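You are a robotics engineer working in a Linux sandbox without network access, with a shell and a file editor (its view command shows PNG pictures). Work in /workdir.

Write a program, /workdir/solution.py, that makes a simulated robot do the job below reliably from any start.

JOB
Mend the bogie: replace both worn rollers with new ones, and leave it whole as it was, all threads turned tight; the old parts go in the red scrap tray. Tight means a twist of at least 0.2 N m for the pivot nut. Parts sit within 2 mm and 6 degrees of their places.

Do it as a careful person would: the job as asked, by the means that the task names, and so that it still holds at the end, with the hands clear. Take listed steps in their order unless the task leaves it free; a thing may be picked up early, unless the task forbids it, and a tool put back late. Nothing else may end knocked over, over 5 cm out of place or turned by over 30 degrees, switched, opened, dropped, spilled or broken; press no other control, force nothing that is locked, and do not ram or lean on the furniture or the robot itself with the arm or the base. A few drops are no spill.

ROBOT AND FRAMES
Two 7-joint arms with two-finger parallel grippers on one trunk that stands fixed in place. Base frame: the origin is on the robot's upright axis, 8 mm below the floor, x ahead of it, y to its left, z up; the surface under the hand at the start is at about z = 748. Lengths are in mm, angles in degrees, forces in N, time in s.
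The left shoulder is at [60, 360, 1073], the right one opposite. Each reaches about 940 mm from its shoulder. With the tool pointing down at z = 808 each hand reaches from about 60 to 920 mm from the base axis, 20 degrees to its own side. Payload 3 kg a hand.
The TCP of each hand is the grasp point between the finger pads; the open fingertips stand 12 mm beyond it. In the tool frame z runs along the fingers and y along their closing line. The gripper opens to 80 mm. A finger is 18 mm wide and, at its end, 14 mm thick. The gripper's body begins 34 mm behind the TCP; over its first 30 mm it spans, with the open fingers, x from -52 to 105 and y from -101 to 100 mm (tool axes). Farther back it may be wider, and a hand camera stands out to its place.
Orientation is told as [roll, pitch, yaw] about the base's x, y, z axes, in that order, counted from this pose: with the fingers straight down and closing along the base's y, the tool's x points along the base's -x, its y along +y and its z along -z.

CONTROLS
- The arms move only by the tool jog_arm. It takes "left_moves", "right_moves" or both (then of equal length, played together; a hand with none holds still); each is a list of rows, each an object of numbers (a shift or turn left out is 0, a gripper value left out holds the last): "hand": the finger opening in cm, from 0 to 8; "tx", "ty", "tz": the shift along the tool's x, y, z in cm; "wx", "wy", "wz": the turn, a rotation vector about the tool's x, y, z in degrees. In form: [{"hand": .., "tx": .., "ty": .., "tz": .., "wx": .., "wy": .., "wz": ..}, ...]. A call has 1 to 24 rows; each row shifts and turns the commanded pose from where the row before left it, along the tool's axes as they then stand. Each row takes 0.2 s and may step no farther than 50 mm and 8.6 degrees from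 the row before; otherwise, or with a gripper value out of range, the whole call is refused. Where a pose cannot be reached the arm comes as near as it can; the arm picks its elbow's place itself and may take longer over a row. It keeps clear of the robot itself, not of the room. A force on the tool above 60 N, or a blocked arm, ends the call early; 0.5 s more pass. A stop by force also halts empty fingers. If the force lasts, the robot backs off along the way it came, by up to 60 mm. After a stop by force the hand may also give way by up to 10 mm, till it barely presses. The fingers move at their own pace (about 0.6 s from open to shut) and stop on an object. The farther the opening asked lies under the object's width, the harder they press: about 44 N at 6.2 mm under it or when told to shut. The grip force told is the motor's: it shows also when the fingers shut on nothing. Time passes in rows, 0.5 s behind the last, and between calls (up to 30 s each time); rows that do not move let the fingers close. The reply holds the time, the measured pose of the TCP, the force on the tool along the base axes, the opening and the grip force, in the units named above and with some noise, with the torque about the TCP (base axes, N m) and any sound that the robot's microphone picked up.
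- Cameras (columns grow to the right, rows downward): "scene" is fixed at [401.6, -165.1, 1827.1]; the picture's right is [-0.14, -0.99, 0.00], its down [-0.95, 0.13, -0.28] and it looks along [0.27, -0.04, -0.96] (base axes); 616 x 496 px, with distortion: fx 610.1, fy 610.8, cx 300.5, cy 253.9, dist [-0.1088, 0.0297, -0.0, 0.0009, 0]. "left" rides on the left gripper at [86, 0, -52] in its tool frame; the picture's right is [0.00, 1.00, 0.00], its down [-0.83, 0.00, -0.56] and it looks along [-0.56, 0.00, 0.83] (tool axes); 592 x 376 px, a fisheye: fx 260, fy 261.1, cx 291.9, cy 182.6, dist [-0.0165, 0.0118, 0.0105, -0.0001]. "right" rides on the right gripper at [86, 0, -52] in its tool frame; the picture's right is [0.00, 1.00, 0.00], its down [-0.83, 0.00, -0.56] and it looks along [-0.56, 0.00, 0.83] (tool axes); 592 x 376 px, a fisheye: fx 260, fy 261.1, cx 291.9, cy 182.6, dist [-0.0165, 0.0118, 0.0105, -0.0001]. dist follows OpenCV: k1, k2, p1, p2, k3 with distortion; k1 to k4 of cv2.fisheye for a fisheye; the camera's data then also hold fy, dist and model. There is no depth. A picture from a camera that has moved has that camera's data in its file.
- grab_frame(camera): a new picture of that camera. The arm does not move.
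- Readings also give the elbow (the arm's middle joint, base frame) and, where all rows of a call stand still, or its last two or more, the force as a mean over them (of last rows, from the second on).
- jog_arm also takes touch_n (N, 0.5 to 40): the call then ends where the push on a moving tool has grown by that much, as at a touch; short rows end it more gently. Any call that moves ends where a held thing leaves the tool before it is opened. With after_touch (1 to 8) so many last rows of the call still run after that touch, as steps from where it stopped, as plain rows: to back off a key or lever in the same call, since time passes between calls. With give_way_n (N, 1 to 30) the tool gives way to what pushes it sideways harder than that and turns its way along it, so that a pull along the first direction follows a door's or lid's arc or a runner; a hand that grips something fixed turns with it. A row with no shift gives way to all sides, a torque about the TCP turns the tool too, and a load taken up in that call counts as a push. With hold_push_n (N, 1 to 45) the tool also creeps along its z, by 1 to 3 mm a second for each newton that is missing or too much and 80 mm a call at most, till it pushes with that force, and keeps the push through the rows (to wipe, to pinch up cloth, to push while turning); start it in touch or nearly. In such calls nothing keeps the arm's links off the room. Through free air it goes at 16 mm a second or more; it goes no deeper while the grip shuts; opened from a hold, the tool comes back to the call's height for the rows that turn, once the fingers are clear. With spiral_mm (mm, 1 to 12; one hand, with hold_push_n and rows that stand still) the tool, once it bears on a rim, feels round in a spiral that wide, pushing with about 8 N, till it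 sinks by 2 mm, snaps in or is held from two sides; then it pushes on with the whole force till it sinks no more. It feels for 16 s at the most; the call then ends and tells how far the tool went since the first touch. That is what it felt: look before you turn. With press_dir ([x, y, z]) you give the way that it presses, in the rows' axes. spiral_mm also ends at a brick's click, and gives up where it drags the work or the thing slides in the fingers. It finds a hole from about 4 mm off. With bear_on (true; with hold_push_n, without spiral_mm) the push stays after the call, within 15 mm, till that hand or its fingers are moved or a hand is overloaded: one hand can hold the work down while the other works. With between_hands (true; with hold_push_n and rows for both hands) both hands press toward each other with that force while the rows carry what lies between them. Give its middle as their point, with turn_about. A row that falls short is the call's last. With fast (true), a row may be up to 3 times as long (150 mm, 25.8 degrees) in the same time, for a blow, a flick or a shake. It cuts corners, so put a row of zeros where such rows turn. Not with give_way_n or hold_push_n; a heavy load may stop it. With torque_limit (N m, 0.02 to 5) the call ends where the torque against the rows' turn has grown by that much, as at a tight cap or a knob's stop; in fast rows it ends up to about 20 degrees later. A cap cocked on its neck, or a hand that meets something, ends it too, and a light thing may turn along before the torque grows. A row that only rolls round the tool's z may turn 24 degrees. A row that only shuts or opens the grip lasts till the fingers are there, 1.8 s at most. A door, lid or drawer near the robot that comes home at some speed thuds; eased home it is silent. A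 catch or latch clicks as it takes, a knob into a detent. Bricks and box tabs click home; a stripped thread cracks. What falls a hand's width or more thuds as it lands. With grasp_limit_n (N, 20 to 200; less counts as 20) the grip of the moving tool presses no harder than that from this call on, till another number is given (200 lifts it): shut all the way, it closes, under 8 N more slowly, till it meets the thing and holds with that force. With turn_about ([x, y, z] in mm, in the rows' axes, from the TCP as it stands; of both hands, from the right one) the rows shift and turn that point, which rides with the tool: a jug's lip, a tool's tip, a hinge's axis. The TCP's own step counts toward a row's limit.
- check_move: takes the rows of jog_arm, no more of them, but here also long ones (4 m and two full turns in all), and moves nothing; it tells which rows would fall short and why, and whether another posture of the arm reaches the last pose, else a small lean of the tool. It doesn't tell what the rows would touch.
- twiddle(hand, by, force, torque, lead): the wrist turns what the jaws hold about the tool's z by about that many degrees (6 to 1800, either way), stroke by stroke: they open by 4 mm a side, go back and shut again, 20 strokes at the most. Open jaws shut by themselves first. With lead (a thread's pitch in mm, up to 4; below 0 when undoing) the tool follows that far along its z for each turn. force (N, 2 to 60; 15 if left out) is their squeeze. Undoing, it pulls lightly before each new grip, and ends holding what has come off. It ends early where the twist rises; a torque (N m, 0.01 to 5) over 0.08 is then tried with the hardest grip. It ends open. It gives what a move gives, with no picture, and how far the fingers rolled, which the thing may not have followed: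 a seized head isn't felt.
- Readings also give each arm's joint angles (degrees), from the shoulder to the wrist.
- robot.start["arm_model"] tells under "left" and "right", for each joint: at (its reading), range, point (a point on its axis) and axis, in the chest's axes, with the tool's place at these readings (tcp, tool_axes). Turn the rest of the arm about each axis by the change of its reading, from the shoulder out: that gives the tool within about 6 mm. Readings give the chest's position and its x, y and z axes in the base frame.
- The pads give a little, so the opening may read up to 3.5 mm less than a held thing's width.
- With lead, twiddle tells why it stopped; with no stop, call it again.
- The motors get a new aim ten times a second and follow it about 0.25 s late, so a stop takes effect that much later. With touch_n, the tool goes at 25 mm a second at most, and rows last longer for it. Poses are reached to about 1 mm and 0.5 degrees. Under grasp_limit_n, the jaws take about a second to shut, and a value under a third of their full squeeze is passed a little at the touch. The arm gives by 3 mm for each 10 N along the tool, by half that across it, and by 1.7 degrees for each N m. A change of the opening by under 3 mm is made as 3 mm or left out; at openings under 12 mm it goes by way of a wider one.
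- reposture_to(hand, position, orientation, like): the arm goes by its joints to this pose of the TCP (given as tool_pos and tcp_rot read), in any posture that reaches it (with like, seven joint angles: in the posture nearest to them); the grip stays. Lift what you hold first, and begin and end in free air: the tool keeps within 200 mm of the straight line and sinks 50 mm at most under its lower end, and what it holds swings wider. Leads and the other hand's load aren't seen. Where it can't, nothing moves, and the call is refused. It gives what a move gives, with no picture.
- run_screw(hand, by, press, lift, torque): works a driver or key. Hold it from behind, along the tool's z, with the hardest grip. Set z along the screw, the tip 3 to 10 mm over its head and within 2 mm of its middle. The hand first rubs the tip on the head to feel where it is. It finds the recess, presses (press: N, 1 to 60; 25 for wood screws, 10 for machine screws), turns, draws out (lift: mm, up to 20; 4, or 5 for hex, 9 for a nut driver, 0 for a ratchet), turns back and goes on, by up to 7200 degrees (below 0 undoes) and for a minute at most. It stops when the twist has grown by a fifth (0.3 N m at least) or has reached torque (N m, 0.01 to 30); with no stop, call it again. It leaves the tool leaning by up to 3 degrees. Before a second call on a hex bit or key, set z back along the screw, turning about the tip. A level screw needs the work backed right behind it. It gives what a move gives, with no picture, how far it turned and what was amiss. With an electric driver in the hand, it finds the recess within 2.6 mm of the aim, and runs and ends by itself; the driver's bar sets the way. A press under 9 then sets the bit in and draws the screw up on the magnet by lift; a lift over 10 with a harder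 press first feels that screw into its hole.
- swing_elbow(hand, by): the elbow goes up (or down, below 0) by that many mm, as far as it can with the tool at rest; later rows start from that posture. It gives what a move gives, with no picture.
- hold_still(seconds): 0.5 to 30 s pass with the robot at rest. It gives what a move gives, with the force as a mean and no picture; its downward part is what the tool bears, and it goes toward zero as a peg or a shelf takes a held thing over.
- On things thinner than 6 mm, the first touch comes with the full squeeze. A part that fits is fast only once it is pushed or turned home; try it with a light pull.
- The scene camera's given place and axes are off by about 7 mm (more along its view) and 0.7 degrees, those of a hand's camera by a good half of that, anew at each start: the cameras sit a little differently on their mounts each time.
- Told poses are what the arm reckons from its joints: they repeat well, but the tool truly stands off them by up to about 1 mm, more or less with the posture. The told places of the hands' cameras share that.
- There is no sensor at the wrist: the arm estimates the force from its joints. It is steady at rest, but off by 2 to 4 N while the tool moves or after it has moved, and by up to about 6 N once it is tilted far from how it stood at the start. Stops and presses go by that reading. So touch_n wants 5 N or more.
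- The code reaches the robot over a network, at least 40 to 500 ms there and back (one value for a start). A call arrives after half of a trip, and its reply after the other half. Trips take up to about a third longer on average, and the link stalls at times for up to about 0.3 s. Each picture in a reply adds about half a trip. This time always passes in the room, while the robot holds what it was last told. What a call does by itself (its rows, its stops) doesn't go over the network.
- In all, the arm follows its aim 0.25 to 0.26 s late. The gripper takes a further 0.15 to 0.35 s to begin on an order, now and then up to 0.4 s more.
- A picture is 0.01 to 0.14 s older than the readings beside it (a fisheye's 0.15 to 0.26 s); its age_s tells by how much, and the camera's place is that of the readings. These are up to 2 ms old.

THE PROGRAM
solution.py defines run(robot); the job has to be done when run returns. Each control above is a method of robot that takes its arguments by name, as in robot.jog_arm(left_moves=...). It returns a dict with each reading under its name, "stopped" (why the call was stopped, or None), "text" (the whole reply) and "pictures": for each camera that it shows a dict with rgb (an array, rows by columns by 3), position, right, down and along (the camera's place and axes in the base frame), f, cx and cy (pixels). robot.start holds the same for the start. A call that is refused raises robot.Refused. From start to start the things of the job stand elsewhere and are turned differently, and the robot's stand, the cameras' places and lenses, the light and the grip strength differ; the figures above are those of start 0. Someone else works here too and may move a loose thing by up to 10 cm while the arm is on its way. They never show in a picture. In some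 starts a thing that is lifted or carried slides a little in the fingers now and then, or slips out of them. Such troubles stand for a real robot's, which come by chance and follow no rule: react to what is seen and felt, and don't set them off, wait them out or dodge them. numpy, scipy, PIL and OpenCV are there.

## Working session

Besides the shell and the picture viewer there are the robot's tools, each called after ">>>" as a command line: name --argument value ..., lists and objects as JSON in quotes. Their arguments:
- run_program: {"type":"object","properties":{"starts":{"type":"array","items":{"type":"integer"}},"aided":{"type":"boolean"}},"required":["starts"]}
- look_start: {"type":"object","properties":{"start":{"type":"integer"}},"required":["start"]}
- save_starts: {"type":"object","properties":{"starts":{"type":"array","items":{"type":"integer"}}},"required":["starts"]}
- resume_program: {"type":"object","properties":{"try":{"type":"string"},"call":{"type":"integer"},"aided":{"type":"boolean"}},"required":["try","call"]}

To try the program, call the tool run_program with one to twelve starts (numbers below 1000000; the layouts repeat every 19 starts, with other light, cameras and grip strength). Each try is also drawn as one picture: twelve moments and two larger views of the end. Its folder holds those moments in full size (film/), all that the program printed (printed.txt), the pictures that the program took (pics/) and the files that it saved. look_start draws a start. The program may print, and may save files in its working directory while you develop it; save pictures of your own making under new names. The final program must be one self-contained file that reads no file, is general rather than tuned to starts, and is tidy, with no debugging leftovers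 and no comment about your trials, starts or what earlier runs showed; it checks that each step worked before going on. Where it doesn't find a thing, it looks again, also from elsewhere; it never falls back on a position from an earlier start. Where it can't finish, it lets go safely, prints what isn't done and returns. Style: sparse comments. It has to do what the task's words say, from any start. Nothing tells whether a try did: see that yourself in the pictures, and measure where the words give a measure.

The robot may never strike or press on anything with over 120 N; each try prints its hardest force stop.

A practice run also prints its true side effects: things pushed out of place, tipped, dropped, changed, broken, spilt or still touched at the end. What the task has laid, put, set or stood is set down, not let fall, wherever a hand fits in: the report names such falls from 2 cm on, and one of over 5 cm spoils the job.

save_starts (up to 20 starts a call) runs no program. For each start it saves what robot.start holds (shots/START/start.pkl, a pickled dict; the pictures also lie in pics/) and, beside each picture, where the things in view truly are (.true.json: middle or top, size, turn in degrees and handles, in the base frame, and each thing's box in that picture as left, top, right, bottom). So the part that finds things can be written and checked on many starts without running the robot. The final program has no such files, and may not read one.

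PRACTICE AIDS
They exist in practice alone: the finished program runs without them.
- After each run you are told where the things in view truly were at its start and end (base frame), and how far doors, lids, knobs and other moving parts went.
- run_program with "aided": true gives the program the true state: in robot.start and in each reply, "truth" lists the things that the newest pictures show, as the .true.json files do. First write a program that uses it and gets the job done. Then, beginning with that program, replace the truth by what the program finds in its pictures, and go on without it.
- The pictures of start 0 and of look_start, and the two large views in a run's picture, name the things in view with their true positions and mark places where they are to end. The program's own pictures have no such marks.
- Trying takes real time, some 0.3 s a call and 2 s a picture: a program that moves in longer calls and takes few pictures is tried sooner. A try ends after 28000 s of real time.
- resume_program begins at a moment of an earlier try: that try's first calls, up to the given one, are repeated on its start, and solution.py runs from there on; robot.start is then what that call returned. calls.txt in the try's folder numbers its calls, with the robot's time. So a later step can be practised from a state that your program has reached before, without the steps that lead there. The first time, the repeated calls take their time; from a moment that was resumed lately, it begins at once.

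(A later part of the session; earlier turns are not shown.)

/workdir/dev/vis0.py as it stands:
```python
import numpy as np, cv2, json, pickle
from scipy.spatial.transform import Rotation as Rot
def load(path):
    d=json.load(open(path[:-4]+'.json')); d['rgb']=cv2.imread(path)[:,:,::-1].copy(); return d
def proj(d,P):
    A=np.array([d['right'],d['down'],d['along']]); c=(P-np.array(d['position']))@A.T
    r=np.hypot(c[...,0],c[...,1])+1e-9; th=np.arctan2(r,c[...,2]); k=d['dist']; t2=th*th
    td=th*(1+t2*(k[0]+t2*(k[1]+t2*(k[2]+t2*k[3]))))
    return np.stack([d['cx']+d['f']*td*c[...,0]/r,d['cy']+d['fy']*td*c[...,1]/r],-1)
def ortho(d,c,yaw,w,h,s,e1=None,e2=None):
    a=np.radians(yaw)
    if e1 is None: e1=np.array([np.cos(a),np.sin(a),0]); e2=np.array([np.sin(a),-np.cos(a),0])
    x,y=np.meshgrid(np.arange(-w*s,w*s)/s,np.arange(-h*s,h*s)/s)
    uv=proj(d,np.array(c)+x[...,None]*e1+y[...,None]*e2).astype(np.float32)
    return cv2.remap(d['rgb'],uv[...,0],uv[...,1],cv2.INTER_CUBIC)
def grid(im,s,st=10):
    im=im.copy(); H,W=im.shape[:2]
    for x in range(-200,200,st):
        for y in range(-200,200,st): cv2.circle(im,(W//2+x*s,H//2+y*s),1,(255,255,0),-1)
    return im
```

```bash
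cd /workdir; cat > dev/t.py <<'EOF'
from vis0 import *
def white(rgb):
    x=cv2.blur(rgb,(5,5))[::4,::4].reshape(-1,3).astype(float)
    x=x[(x.min(1)>35)&(x.max(1)<235)]
    c=np.log(x[:,[0,2]]/x[:,[1]]); m=np.zeros(2)
    for r in (0.3,0.2,0.12,0.08): m=np.median(c[np.linalg.norm(c-m,axis=1)<r],0)
    return np.exp([m[0],0,m[1]]), np.median(x[np.linalg.norm(c-m,axis=1)<r,1])
for i in range(19):
    s=pickle.load(open(f'shots/{i}/start.pkl','rb'))
    T={}
    for c in ['scene','left','right']:
        for t in json.load(open(f'shots/{i}/pics/000_{c}.true.json'))['things']: T[(t['name'],tuple(t.get('centre',t.get('top'))))]=t
    for c in ['left','right']:
        d=s['pictures'][c]; w,g=white(d['rgb']); im=cv2.blur(d['rgb'],(2,2))/w
        out=f'{i:2d} {c[0]} w {w[0]:.2f} {w[2]:.2f} g {g:3.0f}'
        seen=set()
        for (n,p),t in sorted(T.items()):
            p=np.array(p,float); v=d['position']-p; v[2]=0; v/=np.linalg.norm(v)
            if n=='side plate': P=p+[[0,y,5] for y in (-25,25,-28,28)]
            elif n in('new roller','worn roller'): P=p+29*v+[[0,0,z] for z in (-10,-5,0,5)]
            elif n=='red scrap tray': P=p+[[x,y,0] for x in (-10,10) for y in(-30,0,30)]
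            else: continue
            if n in seen: continue
            seen.add(n)
            uv=proj(d,P).round().astype(int)
            if uv.min()<0 or uv[:,0].max()>591 or uv[:,1].max()>340: continue
            R,G,B=np.median(im[uv[:,1],uv[:,0]],0)
            out+=f' | {n[:4]} R{R:3.0f} s{(R-B)/(R+B+10):5.2f} h{(G-B)/(R-B):5.2f}'
        print(out)
EOF
python3 dev/t.py
```

```text
 0 l w 1.01 0.92 g 144 | new  R157 s 0.67 h 0.37 | red  R142 s 0.45 h 0.04 | side R 60 s-0.18 h 0.50 | worn R 56 s 0.28 h 0.36
 0 r w 0.91 0.93 g 126 | new  R 90 s 0.65 h 0.31 | red  R128 s 0.40 h 0.01 | side R 54 s-0.38 h 0.53 | worn R 47 s 0.37 h 0.34
 1 l w 0.93 0.94 g 111 | new  R121 s 0.75 h 0.40 | red  R120 s 0.46 h 0.12 | side R 49 s-0.37 h 0.55 | worn R 58 s 0.30 h 0.34
 1 r w 1.01 0.97 g  90 | new  R 98 s 0.80 h 0.34 | red  R108 s 0.43 h 0.07 | side R 56 s-0.27 h 0.56 | worn R 36 s 0.45 h 0.36
 2 l w 0.91 0.85 g 130 | new  R164 s 0.62 h 0.28 | red  R139 s 0.47 h 0.01 | side R 50 s-0.41 h 0.55 | worn R 44 s 0.34 h 0.32
 2 r w 0.98 0.83 g 125 | new  R115 s 0.73 h 0.35 | red  R131 s 0.44 h 0.10 | side R 51 s-0.40 h 0.59 | worn R 42 s 0.43 h 0.36
 3 l w 1.01 0.85 g 119 | new  R144 s 0.92 h 0.40 | red  R117 s 0.56 h 0.17 | side R 48 s-0.40 h 0.56 | worn R 49 s 0.35 h 0.41
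 3 r w 0.97 0.96 g 113 | new  R 93 s 0.79 h 0.40 | red  R115 s 0.43 h 0.15 | side R 57 s-0.33 h 0.59 | worn R 28 s 0.46 h 0.48
 4 l w 0.97 0.87 g 116 | new  R136 s 0.61 h 0.26 | red  R114 s 0.36 h-0.04 | side R 47 s-0.39 h 0.60 | worn R 45 s 0.31 h 0.22
 4 r w 0.95 0.89 g  98 | new  R 95 s 0.84 h 0.32 | red  R102 s 0.43 h 0.06 | side R 39 s-0.44 h 0.62 | worn R 34 s 0.50 h 0.35
 5 l w 0.98 1.01 g  98 | new  R 94 s 0.67 h 0.34 | red  R128 s 0.52 h 0.14 | side R 49 s-0.42 h 0.57 | worn R 53 s 0.36 h 0.30
 5 r w 1.00 0.99 g  81 | new  R 93 s 0.87 h 0.37 | red  R110 s 0.50 h 0.16 | side R 44 s-0.41 h 0.59 | worn R 43 s 0.45 h 0.36
 6 l w 1.01 0.89 g 122 | new  R 87 s 0.66 h 0.37 | red  R115 s 0.45 h 0.11 | side R 50 s-0.41 h 0.58 | worn R 56 s 0.26 h 0.36
 6 r w 1.00 0.95 g 111 | new  R 92 s 0.59 h 0.27 | red  R108 s 0.34 h-0.03 | side R 64 s-0.26 h 0.55 | worn R 14 s 0.31 h 0.37
 7 l w 1.04 0.93 g 100 | new  R 88 s 0.69 h 0.40 | red  R106 s 0.54 h 0.21 | side R 43 s-0.36 h 0.56 | worn R 38 s 0.21 h 0.35
 7 r w 0.91 0.98 g 101 | new  R105 s 0.64 h 0.35 | red  R116 s 0.40 h 0.12 | side R 57 s-0.31 h 0.53 | worn R 19 s 0.36 h 0.27
 8 l w 0.99 0.94 g  87 | new  R150 s 0.92 h 0.43 | red  R111 s 0.59 h 0.18 | side R 45 s-0.38 h 0.62 | worn R 36 s 0.43 h 0.42
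 8 r w 1.00 0.90 g  79 | new  R 90 s 0.86 h 0.38 | red  R105 s 0.50 h 0.18 | side R 44 s-0.38 h 0.61 | worn R 32 s 0.61 h 0.49
 9 l w 0.95 0.93 g  90 | new  R119 s 0.67 h 0.41 | red  R101 s 0.45 h 0.08 | side R 43 s-0.38 h 0.59 | worn R 44 s 0.23 h 0.41
 9 r w 0.94 0.88 g  88 | new  R 80 s 0.72 h 0.41 | red  R108 s 0.39 h 0.05 | side R 44 s-0.40 h 0.56 | worn R 29 s 0.39 h 0.41
10 l w 0.99 0.92 g 138 | new  R165 s 0.83 h 0.42 | red  R143 s 0.57 h 0.22 | side R 54 s-0.39 h 0.57 | worn R 53 s 0.38 h 0.43
10 r w 0.98 0.93 g 127 | new  R123 s 0.80 h 0.35 | red  R135 s 0.55 h 0.18 | side R 69 s 0.02 h 1.13 | worn R 40 s 0.49 h 0.37
11 l w 0.95 0.99 g 101 | new  R138 s 0.69 h 0.34 | red  R111 s 0.44 h 0.11 | side R 47 s-0.35 h 0.47 | worn R 29 s 0.32 h 0.36
11 r w 0.97 0.93 g  98 | new  R 79 s 0.85 h 0.41 | red  R107 s 0.50 h 0.21 | side R 45 s-0.40 h 0.54 | worn R 36 s 0.50 h 0.41
12 l w 0.97 1.01 g  94 | new  R 91 s 0.73 h 0.33 | red  R110 s 0.49 h 0.02 | side R 37 s-0.46 h 0.50 | worn R 44 s 0.28 h 0.30
12 r w 1.02 0.92 g  95 | new  R103 s 0.81 h 0.40 | red  R115 s 0.49 h 0.11 | side R 43 s-0.44 h 0.56 | worn R 33 s 0.42 h 0.41
13 l w 0.94 0.90 g 146 | new  R146 s 0.54 h 0.34 | red  R145 s 0.46 h 0.15 | side R 66 s-0.34 h 0.57 | worn R 53 s 0.32 h 0.37
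13 r w 1.01 0.92 g 125 | new  R113 s 0.76 h 0.37 | red  R129 s 0.52 h 0.15 | side R 48 s-0.42 h 0.54 | worn R 37 s 0.48 h 0.40
14 l w 0.98 0.95 g 104 | new  R159 s 0.73 h 0.38 | red  R137 s 0.52 h 0.16 | side R 61 s-0.35 h 0.51 | worn R 54 s 0.30 h 0.36
14 r w 0.91 0.92 g 109 | new  R132 s 0.74 h 0.35 | red  R147 s 0.51 h 0.15 | side R 57 s-0.29 h 0.46 | worn R 48 s 0.37 h 0.40
15 l w 0.94 0.93 g 104 | new  R116 s 0.68 h 0.37 | red  R114 s 0.56 h 0.16 | side R 48 s-0.36 h 0.62 | worn R 29 s 0.41 h 0.40
15 r w 1.00 0.96 g 100 | new  R 98 s 0.86 h 0.36 | red  R109 s 0.46 h 0.08 | side R 47 s-0.35 h 0.57 | worn R 40 s 0.49 h 0.38
16 l w 0.93 0.87 g  94 | new  R117 s 0.73 h 0.39 | red  R121 s 0.55 h 0.18 | side R 50 s-0.35 h 0.60 | worn R 31 s 0.41 h 0.44
16 r w 1.04 0.94 g  85 | new  R 87 s 0.81 h 0.37 | red  R111 s 0.50 h 0.12 | side R 41 s-0.36 h 0.56 | worn R 40 s 0.42 h 0.34
17 l w 0.90 0.92 g 107 | new  R123 s 0.83 h 0.38 | red  R143 s 0.52 h 0.11 | side R 49 s-0.42 h 0.57 | worn R 41 s 0.39 h 0.38
17 r w 1.07 0.81 g 102 | new  R113 s 0.90 h 0.40 | red  R141 s 0.55 h 0.15 | side R 49 s-0.41 h 0.58 | worn R 39 s 0.61 h 0.44
18 l w 0.95 0.97 g 108 | new  R146 s 0.82 h 0.39 | red  R107 s 0.54 h 0.14 | side R 43 s-0.34 h 0.58 | worn R 44 s 0.33 h 0.37
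18 r w 0.94 0.87 g 107 | new  R110 s 0.87 h 0.39 | red  R124 s 0.60 h 0.17 | side R 44 s-0.44 h 0.56 | worn R 47 s 0.47 h 0.41
```

```bash
cd /workdir; cat > dev/p1_geom.py <<'EOF'
"""Mends the bogie: nut and side plate off, worn rollers into the tray, new rollers on, plate and nut back."""
from collections import namedtuple

import cv2
import numpy as np
from scipy.spatial.transform import Rotation

UP = np.array([0.0, 0.0, 1.0])
FINGERS_DOWN = np.diag([-1.0, 1.0, -1.0])
Pose = namedtuple("Pose", "p R")


def vec(*values):
    return np.array(values, float)


def norm(v):
    return float(np.linalg.norm(v))


def wrap(angle, period=360):
    return (angle + period / 2) % period - period / 2


def turn(rotvec):
    return Rotation.from_rotvec(np.array(rotvec, float), degrees=True).as_matrix()


def rotvec(R):
    return Rotation.from_matrix(R).as_rotvec(degrees=True)


def spin(yaw):
    return turn(UP * yaw)


def heading(yaw):
    return vec(np.cos(np.radians(yaw)), np.sin(np.radians(yaw)), 0)


def bearing(v):
    return float(np.degrees(np.arctan2(v[1], v[0])))


def lean(R):
    """Angle between a part's axis and the upright, whichever end is up."""
    return float(np.degrees(np.arccos(min(1.0, abs(R[2, 2])))))


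def aim(yaw, tilt=0):
    """Tool axes with a level closing line; the fingers lean by tilt toward the heading yaw."""
    return spin(yaw) @ turn([0, -tilt, 0]) @ FINGERS_DOWN


def yaw_of(R):
    return bearing(R[:, 1]) - 90


def at_height(p, z):
    return vec(p[0], p[1], z)


def circle(radius, z=0.0, x=0.0, count=48):
    a = np.arange(count) * 2 * np.pi / count
    return np.column_stack([x + radius * np.cos(a), radius * np.sin(a), np.full(count, z)])
EOF
cat > dev/p2_vision.py <<'EOF'


# Parts, in their own frames (mm). Rims are the edges of holes and hubs: (x, radius).
Part = namedtuple("Part", "name tone hull height rims")
PIN_OFFSET = 48.0
ROLLER_RADIUS = 29.0
PLATE_TOP = 109.0
ROLLER_SEAT = 38.0
STUD_TOP = 127.5
THREAD_LENGTH = 12.5
NUT_FLATS = 25.0
TRAY_HALF = vec(100, 75)
TRAY_FLOOR = 4.0


def prism(outline, height):
    return np.vstack([outline + UP * height / 2, outline - UP * height / 2])


ROLLER_HULL = np.vstack([prism(circle(r), h) for r, h in ((29, 54), (28.2, 58), (26, 60))])
PLATE_OUTLINE = np.vstack([circle(17, x=-PIN_OFFSET), circle(17, x=PIN_OFFSET), [[0, 23, 0], [0, -23, 0]]])
TRAY_OUTLINE = np.array([[x, y, 0] for x in (-100.0, 100.0) for y in (-75.0, 75.0)])
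PLATE = Part("side plate", "blue", prism(PLATE_OUTLINE, 10), 10, ((-PIN_OFFSET, 9.7), (PIN_OFFSET, 9.7)))
NEW = Part("new roller", "orange", ROLLER_HULL, 60, ((0, 20.0),))
WORN = Part("worn roller", "brown", ROLLER_HULL, 60, ())
NUT = Part("pivot nut", "grey", prism(circle(14.3, count=6), 15), 15, ((0, 8.5),))
TRAY = Part("scrap tray", "red", prism(TRAY_OUTLINE, 36), 36, ())
SEATED_NUT = NUT._replace(tone="not blue", rims=())


def ramp(x, low, high):
    return np.clip((x - low) / (high - low), 0, 1)


class View:
    """A picture with its camera. mount is the camera's measured offset from its told place."""

    def __init__(self, picture, mount):
        self.lens = picture
        self.mount = mount
        self.told = np.array(picture["position"], float)
        self.axes = Rotation.from_matrix(np.column_stack([picture[k] for k in ("right", "down", "along")])).as_matrix()
        self.fisheye = picture.get("model") == "fisheye"
        self.rgb = self.balanced(picture["rgb"])
        self.tones = {}

    @staticmethod
    def balanced(rgb):
        """Scales the colours so that the grey bench reads 100."""
        x = cv2.blur(rgb, (5, 5))[::4, ::4].reshape(-1, 3).astype(float)
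        x = x[(x.min(1) > 20) & (x.max(1) < 240)]
        chroma = np.log(x[:, [0, 2]] / x[:, [1]])
        grey, cast = x[:, 1] > 0, vec(-0.03, -0.08)
        for radius in (0.3, 0.2, 0.12, 0.08):
            near = np.linalg.norm(chroma - cast, axis=1) < radius
            if near.sum() > 50:
                grey, cast = near, np.median(chroma[near], 0)
        white = np.exp([cast[0], 0, cast[1]]) * np.median(x[grey, 1])
        return (rgb * (100 / white)).astype(np.float32)

    def tone(self, name):
        if name not in self.tones:
            r, g, b = cv2.split(cv2.GaussianBlur(self.rgb, (0, 0), 0.7))
            warmth = (r - b) / (r + b + 10)
            hue = (g - b) / np.maximum(r - b, 1)
            makers = {
                "blue": lambda: ramp(-warmth, 0, 0.35),
                "not blue": lambda: 1 - ramp(-warmth, 0.05, 0.3),
                "orange": lambda: ramp(warmth, 0.1, 0.65) * ramp(hue, 0.08, 0.24) * ramp(-hue, -0.7, -0.52),
                "brown": lambda: ramp(warmth, 0.05, 0.25) * ramp(hue, 0.12, 0.26) * ramp(-r, -110, -80),
                "red": lambda: ramp(warmth, 0.08, 0.35) * ramp(-hue, -0.4, -0.25),
                "grey": lambda: np.log(r + g + b + 30),
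            }
            self.tones[name] = makers[name]().astype(np.float32)
        return self.tones[name]

    def frame(self, mount=None):
        mount = self.mount if mount is None else mount
        return self.told + self.axes @ mount[:3], self.axes @ turn(mount[3:])

    def project(self, points, mount=None):
        eye, axes = self.frame(mount)
        c = (points - eye) @ axes
        k = self.lens["dist"]
        r = np.hypot(c[..., 0], c[..., 1]) + 1e-9
        if self.fisheye:
            a = np.minimum(np.arctan2(r, c[..., 2]), 1.6)
            bent = a * np.polyval([k[3], k[2], k[1], k[0], 1], a * a)
        else:
            a = np.minimum(r / np.maximum(c[..., 2], 1e-6), 1.2)
            bent = a * np.polyval([k[4], k[1], k[0], 1], a * a)
        return np.stack([self.lens["cx"] + self.lens["f"] * bent * c[..., 0] / r,
                         self.lens["cy"] + self.lens["fy"] * bent * c[..., 1] / r], -1)

    def shows(self, uv):
        height, width = self.rgb.shape[:2]
        u, v = uv[..., 0], uv[..., 1]
        inside = (u > 2) & (u < width - 3) & (v > 2) & (v < height - (28 if self.fisheye else 3))
        if self.fisheye:
            inside &= np.hypot(u - self.lens["cx"], v - self.lens["cy"]) < 0.48 * width
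        return inside

    def sample(self, image, uv):
        flat = uv.reshape(-1, uv.shape[-2], 2).astype(np.float32)
        values = cv2.remap(image, flat, None, cv2.INTER_LINEAR, borderMode=cv2.BORDER_REPLICATE)
        return values.reshape(uv.shape[:-1] + image.shape[2:])

    def plan(self, image, centre, half, z, step):
        """The picture laid onto a level plane: the plane's points, their values and which of them show."""
        xs, ys = (np.arange(c - h, c + h + step / 2, step) for c, h in zip(centre, half))
        points = np.stack([*np.meshgrid(xs, ys, indexing="ij"), np.full((len(xs), len(ys)), z)], -1)
        uv = self.project(points)
        return points, self.sample(image, uv), self.shows(uv)


def contour(part, pose, view, count=100):
    """Points of the part's visible edges (part frame) and their normals in the picture, out of the material."""
    eye = pose.R.T @ (view.frame()[0] - pose.p)
    rays = part.hull - eye
    ahead = -eye / norm(eye)
    across = np.linalg.svd(ahead[None])[2][1:]
    flat = (rays @ across.T) / np.maximum(rays @ ahead, 1)[:, None]
    order = cv2.convexHull((flat * 1000).astype(np.float32), returnPoints=False)[:, 0]
    order = np.append(order, order[0])
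    length = np.append(0, np.cumsum(np.linalg.norm(np.diff(flat[order], axis=0), axis=1)))

    def along(shift):
        s = (np.arange(count) + shift) * length[-1] / count
        return np.column_stack([np.interp(s, length, c) for c in part.hull[order].T])

    loops = [(along(0.5), along(0.6), np.zeros(3), 1)]
    if abs(eye[2]) > part.height / 2 + 0.25 * norm(eye):
        z = np.sign(eye[2]) * part.height / 2
        for x, radius in part.rims:
            dense = circle(radius, z, x, 10 * (count // 4))
            loops.append((dense[::10], dense[1::10], vec(x, 0, z), -1))
    points, normals = [], []
    for here, onward, middle, sign in loops:
        a, b, c = (view.project(q @ pose.R.T + pose.p) for q in (here, onward, middle))
        n = (b - a)[:, ::-1] * [1, -1]
        n /= np.linalg.norm(n, axis=1, keepdims=True) + 1e-12
        points.append(here)
        normals.append(n * sign * np.sign(np.sum(n * (a - c))))
    return np.vstack(points), np.vstack(normals)


def find_edges(part, pose, view, span):
    """Seeks the part's edge within span px of each contour point."""
    points, normals = contour(part, pose, view)
    uv = view.project(points @ pose.R.T + pose.p)
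    offsets = np.arange(-span - 3, span + 3.01, 0.5)
    line = uv[:, None] + offsets[:, None] * normals[:, None]
    side = normals[:, None, ::-1] * [1, -1]
    profile = np.mean([view.sample(view.tone(part.tone), line + k * side) for k in (-1.2, 0, 1.2)], 0)
    s = np.arange(-3, 3.01, 0.5)
    kernel = -s * np.exp(-s * s / 3.5)
    step = cv2.filter2D(profile, -1, kernel[None] / kernel[:6].sum())[:, 6:-6]
    if part.tone == "grey":
        step = 2.5 * np.abs(step)
    offsets = offsets[6:-6]
    best = np.argmax(step * (1 - 0.4 * (offsets / span) ** 2), 1).clip(1, len(offsets) - 2)
    before, peak, after = (step[np.arange(len(best)), best + k] for k in (-1, 0, 1))
    shift = offsets[best] + 0.5 * np.clip((before - after) / np.minimum(2 * (before - 2 * peak + after), -1e-6), -1, 1)
    shown = view.shows(uv)
    found = shown & (peak > 0.2) & (np.abs(shift) < span - 0.4)
    return points[found], normals[found], (uv + shift[:, None] * normals)[found], max(shown.sum(), len(uv) / 2)


def agreement(part, pose, views, within=1.2):
    """Share of the part's contour that meets an edge in the pictures."""
    hits = total = 0
    for view in views:
        points, normals, edges, count = find_edges(part, pose, view, within + 2)
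        hits += np.sum(np.abs(np.sum((view.project(points @ pose.R.T + pose.p) - edges) * normals, 1)) < within)
        total += count
    return hits / total


def fit(part, pose, views, freedom, axes=np.eye(3), spans=(8, 5, 3, 3), calibrate=False):
    """Fits the part's contour to the pictures. freedom: likely shifts (mm) and turns (degrees) about axes.

    With calibrate, the mounts of the cameras are measured as well.
    """
    mounts = list({id(v.mount): v.mount for v in views}.values()) if calibrate else []
    slots = [next((6 + 6 * k for k, m in enumerate(mounts) if m is v.mount), None) for v in views]
    spread = np.concatenate([np.maximum(freedom, 1e-3)] + [vec(3, 3, 3, 0.4, 0.4, 0.4)] * len(mounts))
    x = np.concatenate([np.zeros(6)] + mounts)

    def placed(x):
        return Pose(pose.p + axes @ x[:3], turn(axes @ x[3:6]) @ pose.R)

    def misses(x, edges):
        p, R = placed(x)
        return np.concatenate([
            np.sum((view.project(points @ R.T + p, x[slot:slot + 6] if slot else None) - seen) * normals, 1)
            for view, slot, (points, normals, seen, _) in zip(views, slots, edges)])

    for span in spans:
        edges = [find_edges(part, placed(x), view, span) for view in views]
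        r = misses(x, edges)
        J = np.column_stack([(misses(x + d, edges) - r) / 0.01 for d in 0.01 * np.eye(len(x))])
        change = np.zeros(len(x))
        for scale in (span / 2, span / 4, span / 6, span / 6):
            weight = 0.5 / (1 + ((r + J @ change) / scale) ** 2)
            change = -np.linalg.solve((J.T * weight) @ J + np.diag(spread ** -2.0),
                                      (J.T * weight) @ r + x / spread ** 2)
        x = x + change
        for k, mount in enumerate(mounts):
            mount[:] = x[6 + 6 * k:12 + 6 * k]
    return placed(x)
EOF
cat > dev/util.py <<'EOF'
import pickle,json,glob,time
def draw(view,items,sc=2):
    im=cv2.resize(np.ascontiguousarray(view.lens['rgb'][:,:,::-1]),None,fx=sc,fy=sc,interpolation=cv2.INTER_CUBIC)
    for part,pose in items:
        P,n=contour(part,pose,view); uv=(view.project(P@pose.R.T+pose.p)+0.5)*sc-0.5
        for u in uv: cv2.circle(im,tuple(int(round(x)) for x in u),1,(0,255,0),-1)
    return im
def crop(im,view,p,w,h,sc=2):
    u,v=(view.project(p)*sc).astype(int); u=np.clip(u,w//2,im.shape[1]-w//2); v=np.clip(v,h//2,im.shape[0]-h//2)
    return im[v-h//2:v+h//2,u-w//2:u+w//2]
def sheet(ims,cols,path='v/a.png'):
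    ims=list(ims)
    while len(ims)%cols: ims.append(ims[0]*0)
    cv2.imwrite(path,np.vstack([np.hstack(ims[k:k+cols]) for k in range(0,len(ims),cols)]))
def pics(run):
    L=pickle.load(open(run+'/log.pkl','rb')); out=[]; last=None
    for n,k,o in L:
        if n=='grab_frame': out.append((k['camera'],o['pictures'][k['camera']],o.get('truth'),last))
        else: last=o
    return out
def truths(ps,name):
    T={}
    for p in ps:
        for t in p[2]:
            if t['name']==name: T[tuple(t.get('centre',t.get('top')))]=t
    return list(T.values())
np.set_printoptions(precision=2,suppress=True,linewidth=200)
EOF
cat > dev/lib.py <<'EOF'
import glob
for f in sorted(glob.glob('/workdir/dev/p[0-9]_*.py'))+['/workdir/dev/util.py']: exec(compile(open(f).read(),f,'exec'))
EOF
cat > dev/t.py <<'EOF'
from lib import *
ims=[]
for run in sorted(glob.glob('runs/009_*')):
    ps=pics(run); t=truths(ps,'side plate')[0]; M={c:np.zeros(6) for c in('left','right','scene')}
    V=[View(p[1],M[p[0]]) for p in ps]
    pose=Pose(np.array(t['centre'])+[2,2,2],spin(t['yaw']+1)); t0=time.time()
    main=V[5:12]; h=ps[5][0]
    f=fit(PLATE,pose,main,[20,20,20,0,0,10],spans=(20,14,8,5,3,3),calibrate=True)
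    rms=[]
    for v in main:
        P,n,e,c=find_edges(PLATE,f,v,3); r=np.sum((v.project(P@f.R.T+f.p)-e)*n,1); rms.append('%.2f/%.2f'%(np.median(r),np.median(abs(r-np.median(r)))*1.48))
    print(run[9:],h,'dp',f.p-t['centre'],'dyaw %.2f'%(bearing(f.R[:,0])-t['yaw']),'mount',M[h],'agr %.2f'%agreement(PLATE,f,main),rms,'%.1fs'%(time.time()-t0))
    if len(ims)<6: ims+= [crop(draw(v,[(PLATE,f)]),v,f.p,600,450) for v in (main[1],main[3],main[5])]
sheet(ims,3)
EOF
python3 dev/t.py
```

```text
start1 right dp [ 1.17 -0.11  2.87] dyaw 0.20 mount [ 1.7   1.43 -3.67 -0.4   0.79  0.1 ] agr 0.76 ['0.67/0.65', '0.23/0.48', '0.58/0.75', '0.36/1.04', '0.09/0.72', '0.57/0.73', '0.18/0.69'] 0.1s
start10 left dp [-0.52 -0.12 -2.19] dyaw 0.06 mount [-0.04 -1.88 -0.99  0.13 -0.24  0.28] agr 0.75 ['0.48/0.47', '0.24/0.50', '0.54/0.72', '0.61/0.88', '0.05/0.47', '0.44/0.58', '0.93/0.85'] 0.1s
start13 left dp [-0.54  0.47 -0.38] dyaw 0.37 mount [ 0.73 -1.   -0.39  0.07 -0.04  0.16] agr 0.79 ['0.33/0.40', '0.34/0.42', '0.53/0.53', '0.56/0.96', '0.10/0.40', '0.35/0.60', '0.53/0.69'] 0.1s
start17 left dp [ 0.25 -0.37 -0.11] dyaw 0.57 mount [ 1.25  0.05  0.95  0.06  0.25 -0.02] agr 0.79 ['-0.03/0.35', '0.11/0.48', '0.37/0.68', '0.50/0.81', '0.06/0.62', '0.31/0.67', '0.59/0.92'] 0.1s
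start2 left dp [ 0.37  0.03 -0.58] dyaw -0.21 mount [-0.09  0.86 -0.78 -0.13 -0.11 -0.04] agr 0.83 ['0.01/0.51', '0.27/0.45', '0.56/0.75', '0.37/0.71', '0.10/0.57', '0.42/0.63', '0.54/0.72'] 0.1s
start3 right dp [-0.87 -0.18  0.29] dyaw -0.73 mount [-0.59  1.13 -1.34 -0.25  0.21  0.22] agr 0.80 ['0.38/0.53', '0.24/0.51', '0.50/0.73', '0.41/0.90', '0.07/0.59', '0.50/0.55', '0.50/0.84'] 0.1s
start5 left dp [-0.1   0.57  0.18] dyaw 0.43 mount [ 0.65 -1.75 -0.2   0.17  0.04  0.27] agr 0.81 ['0.27/0.54', '0.06/0.59', '0.51/0.82', '0.51/0.83', '0.04/0.45', '0.49/0.70', '0.36/0.66'] 0.1s
start6 right dp [-0.55  0.21  1.46] dyaw 0.03 mount [-2.18 -0.55  0.87  0.07 -0.31  0.03] agr 0.79 ['0.40/0.45', '0.25/0.43', '0.41/0.89', '0.57/0.76', '-0.02/0.73', '0.48/0.50', '0.39/0.80'] 0.1s
```

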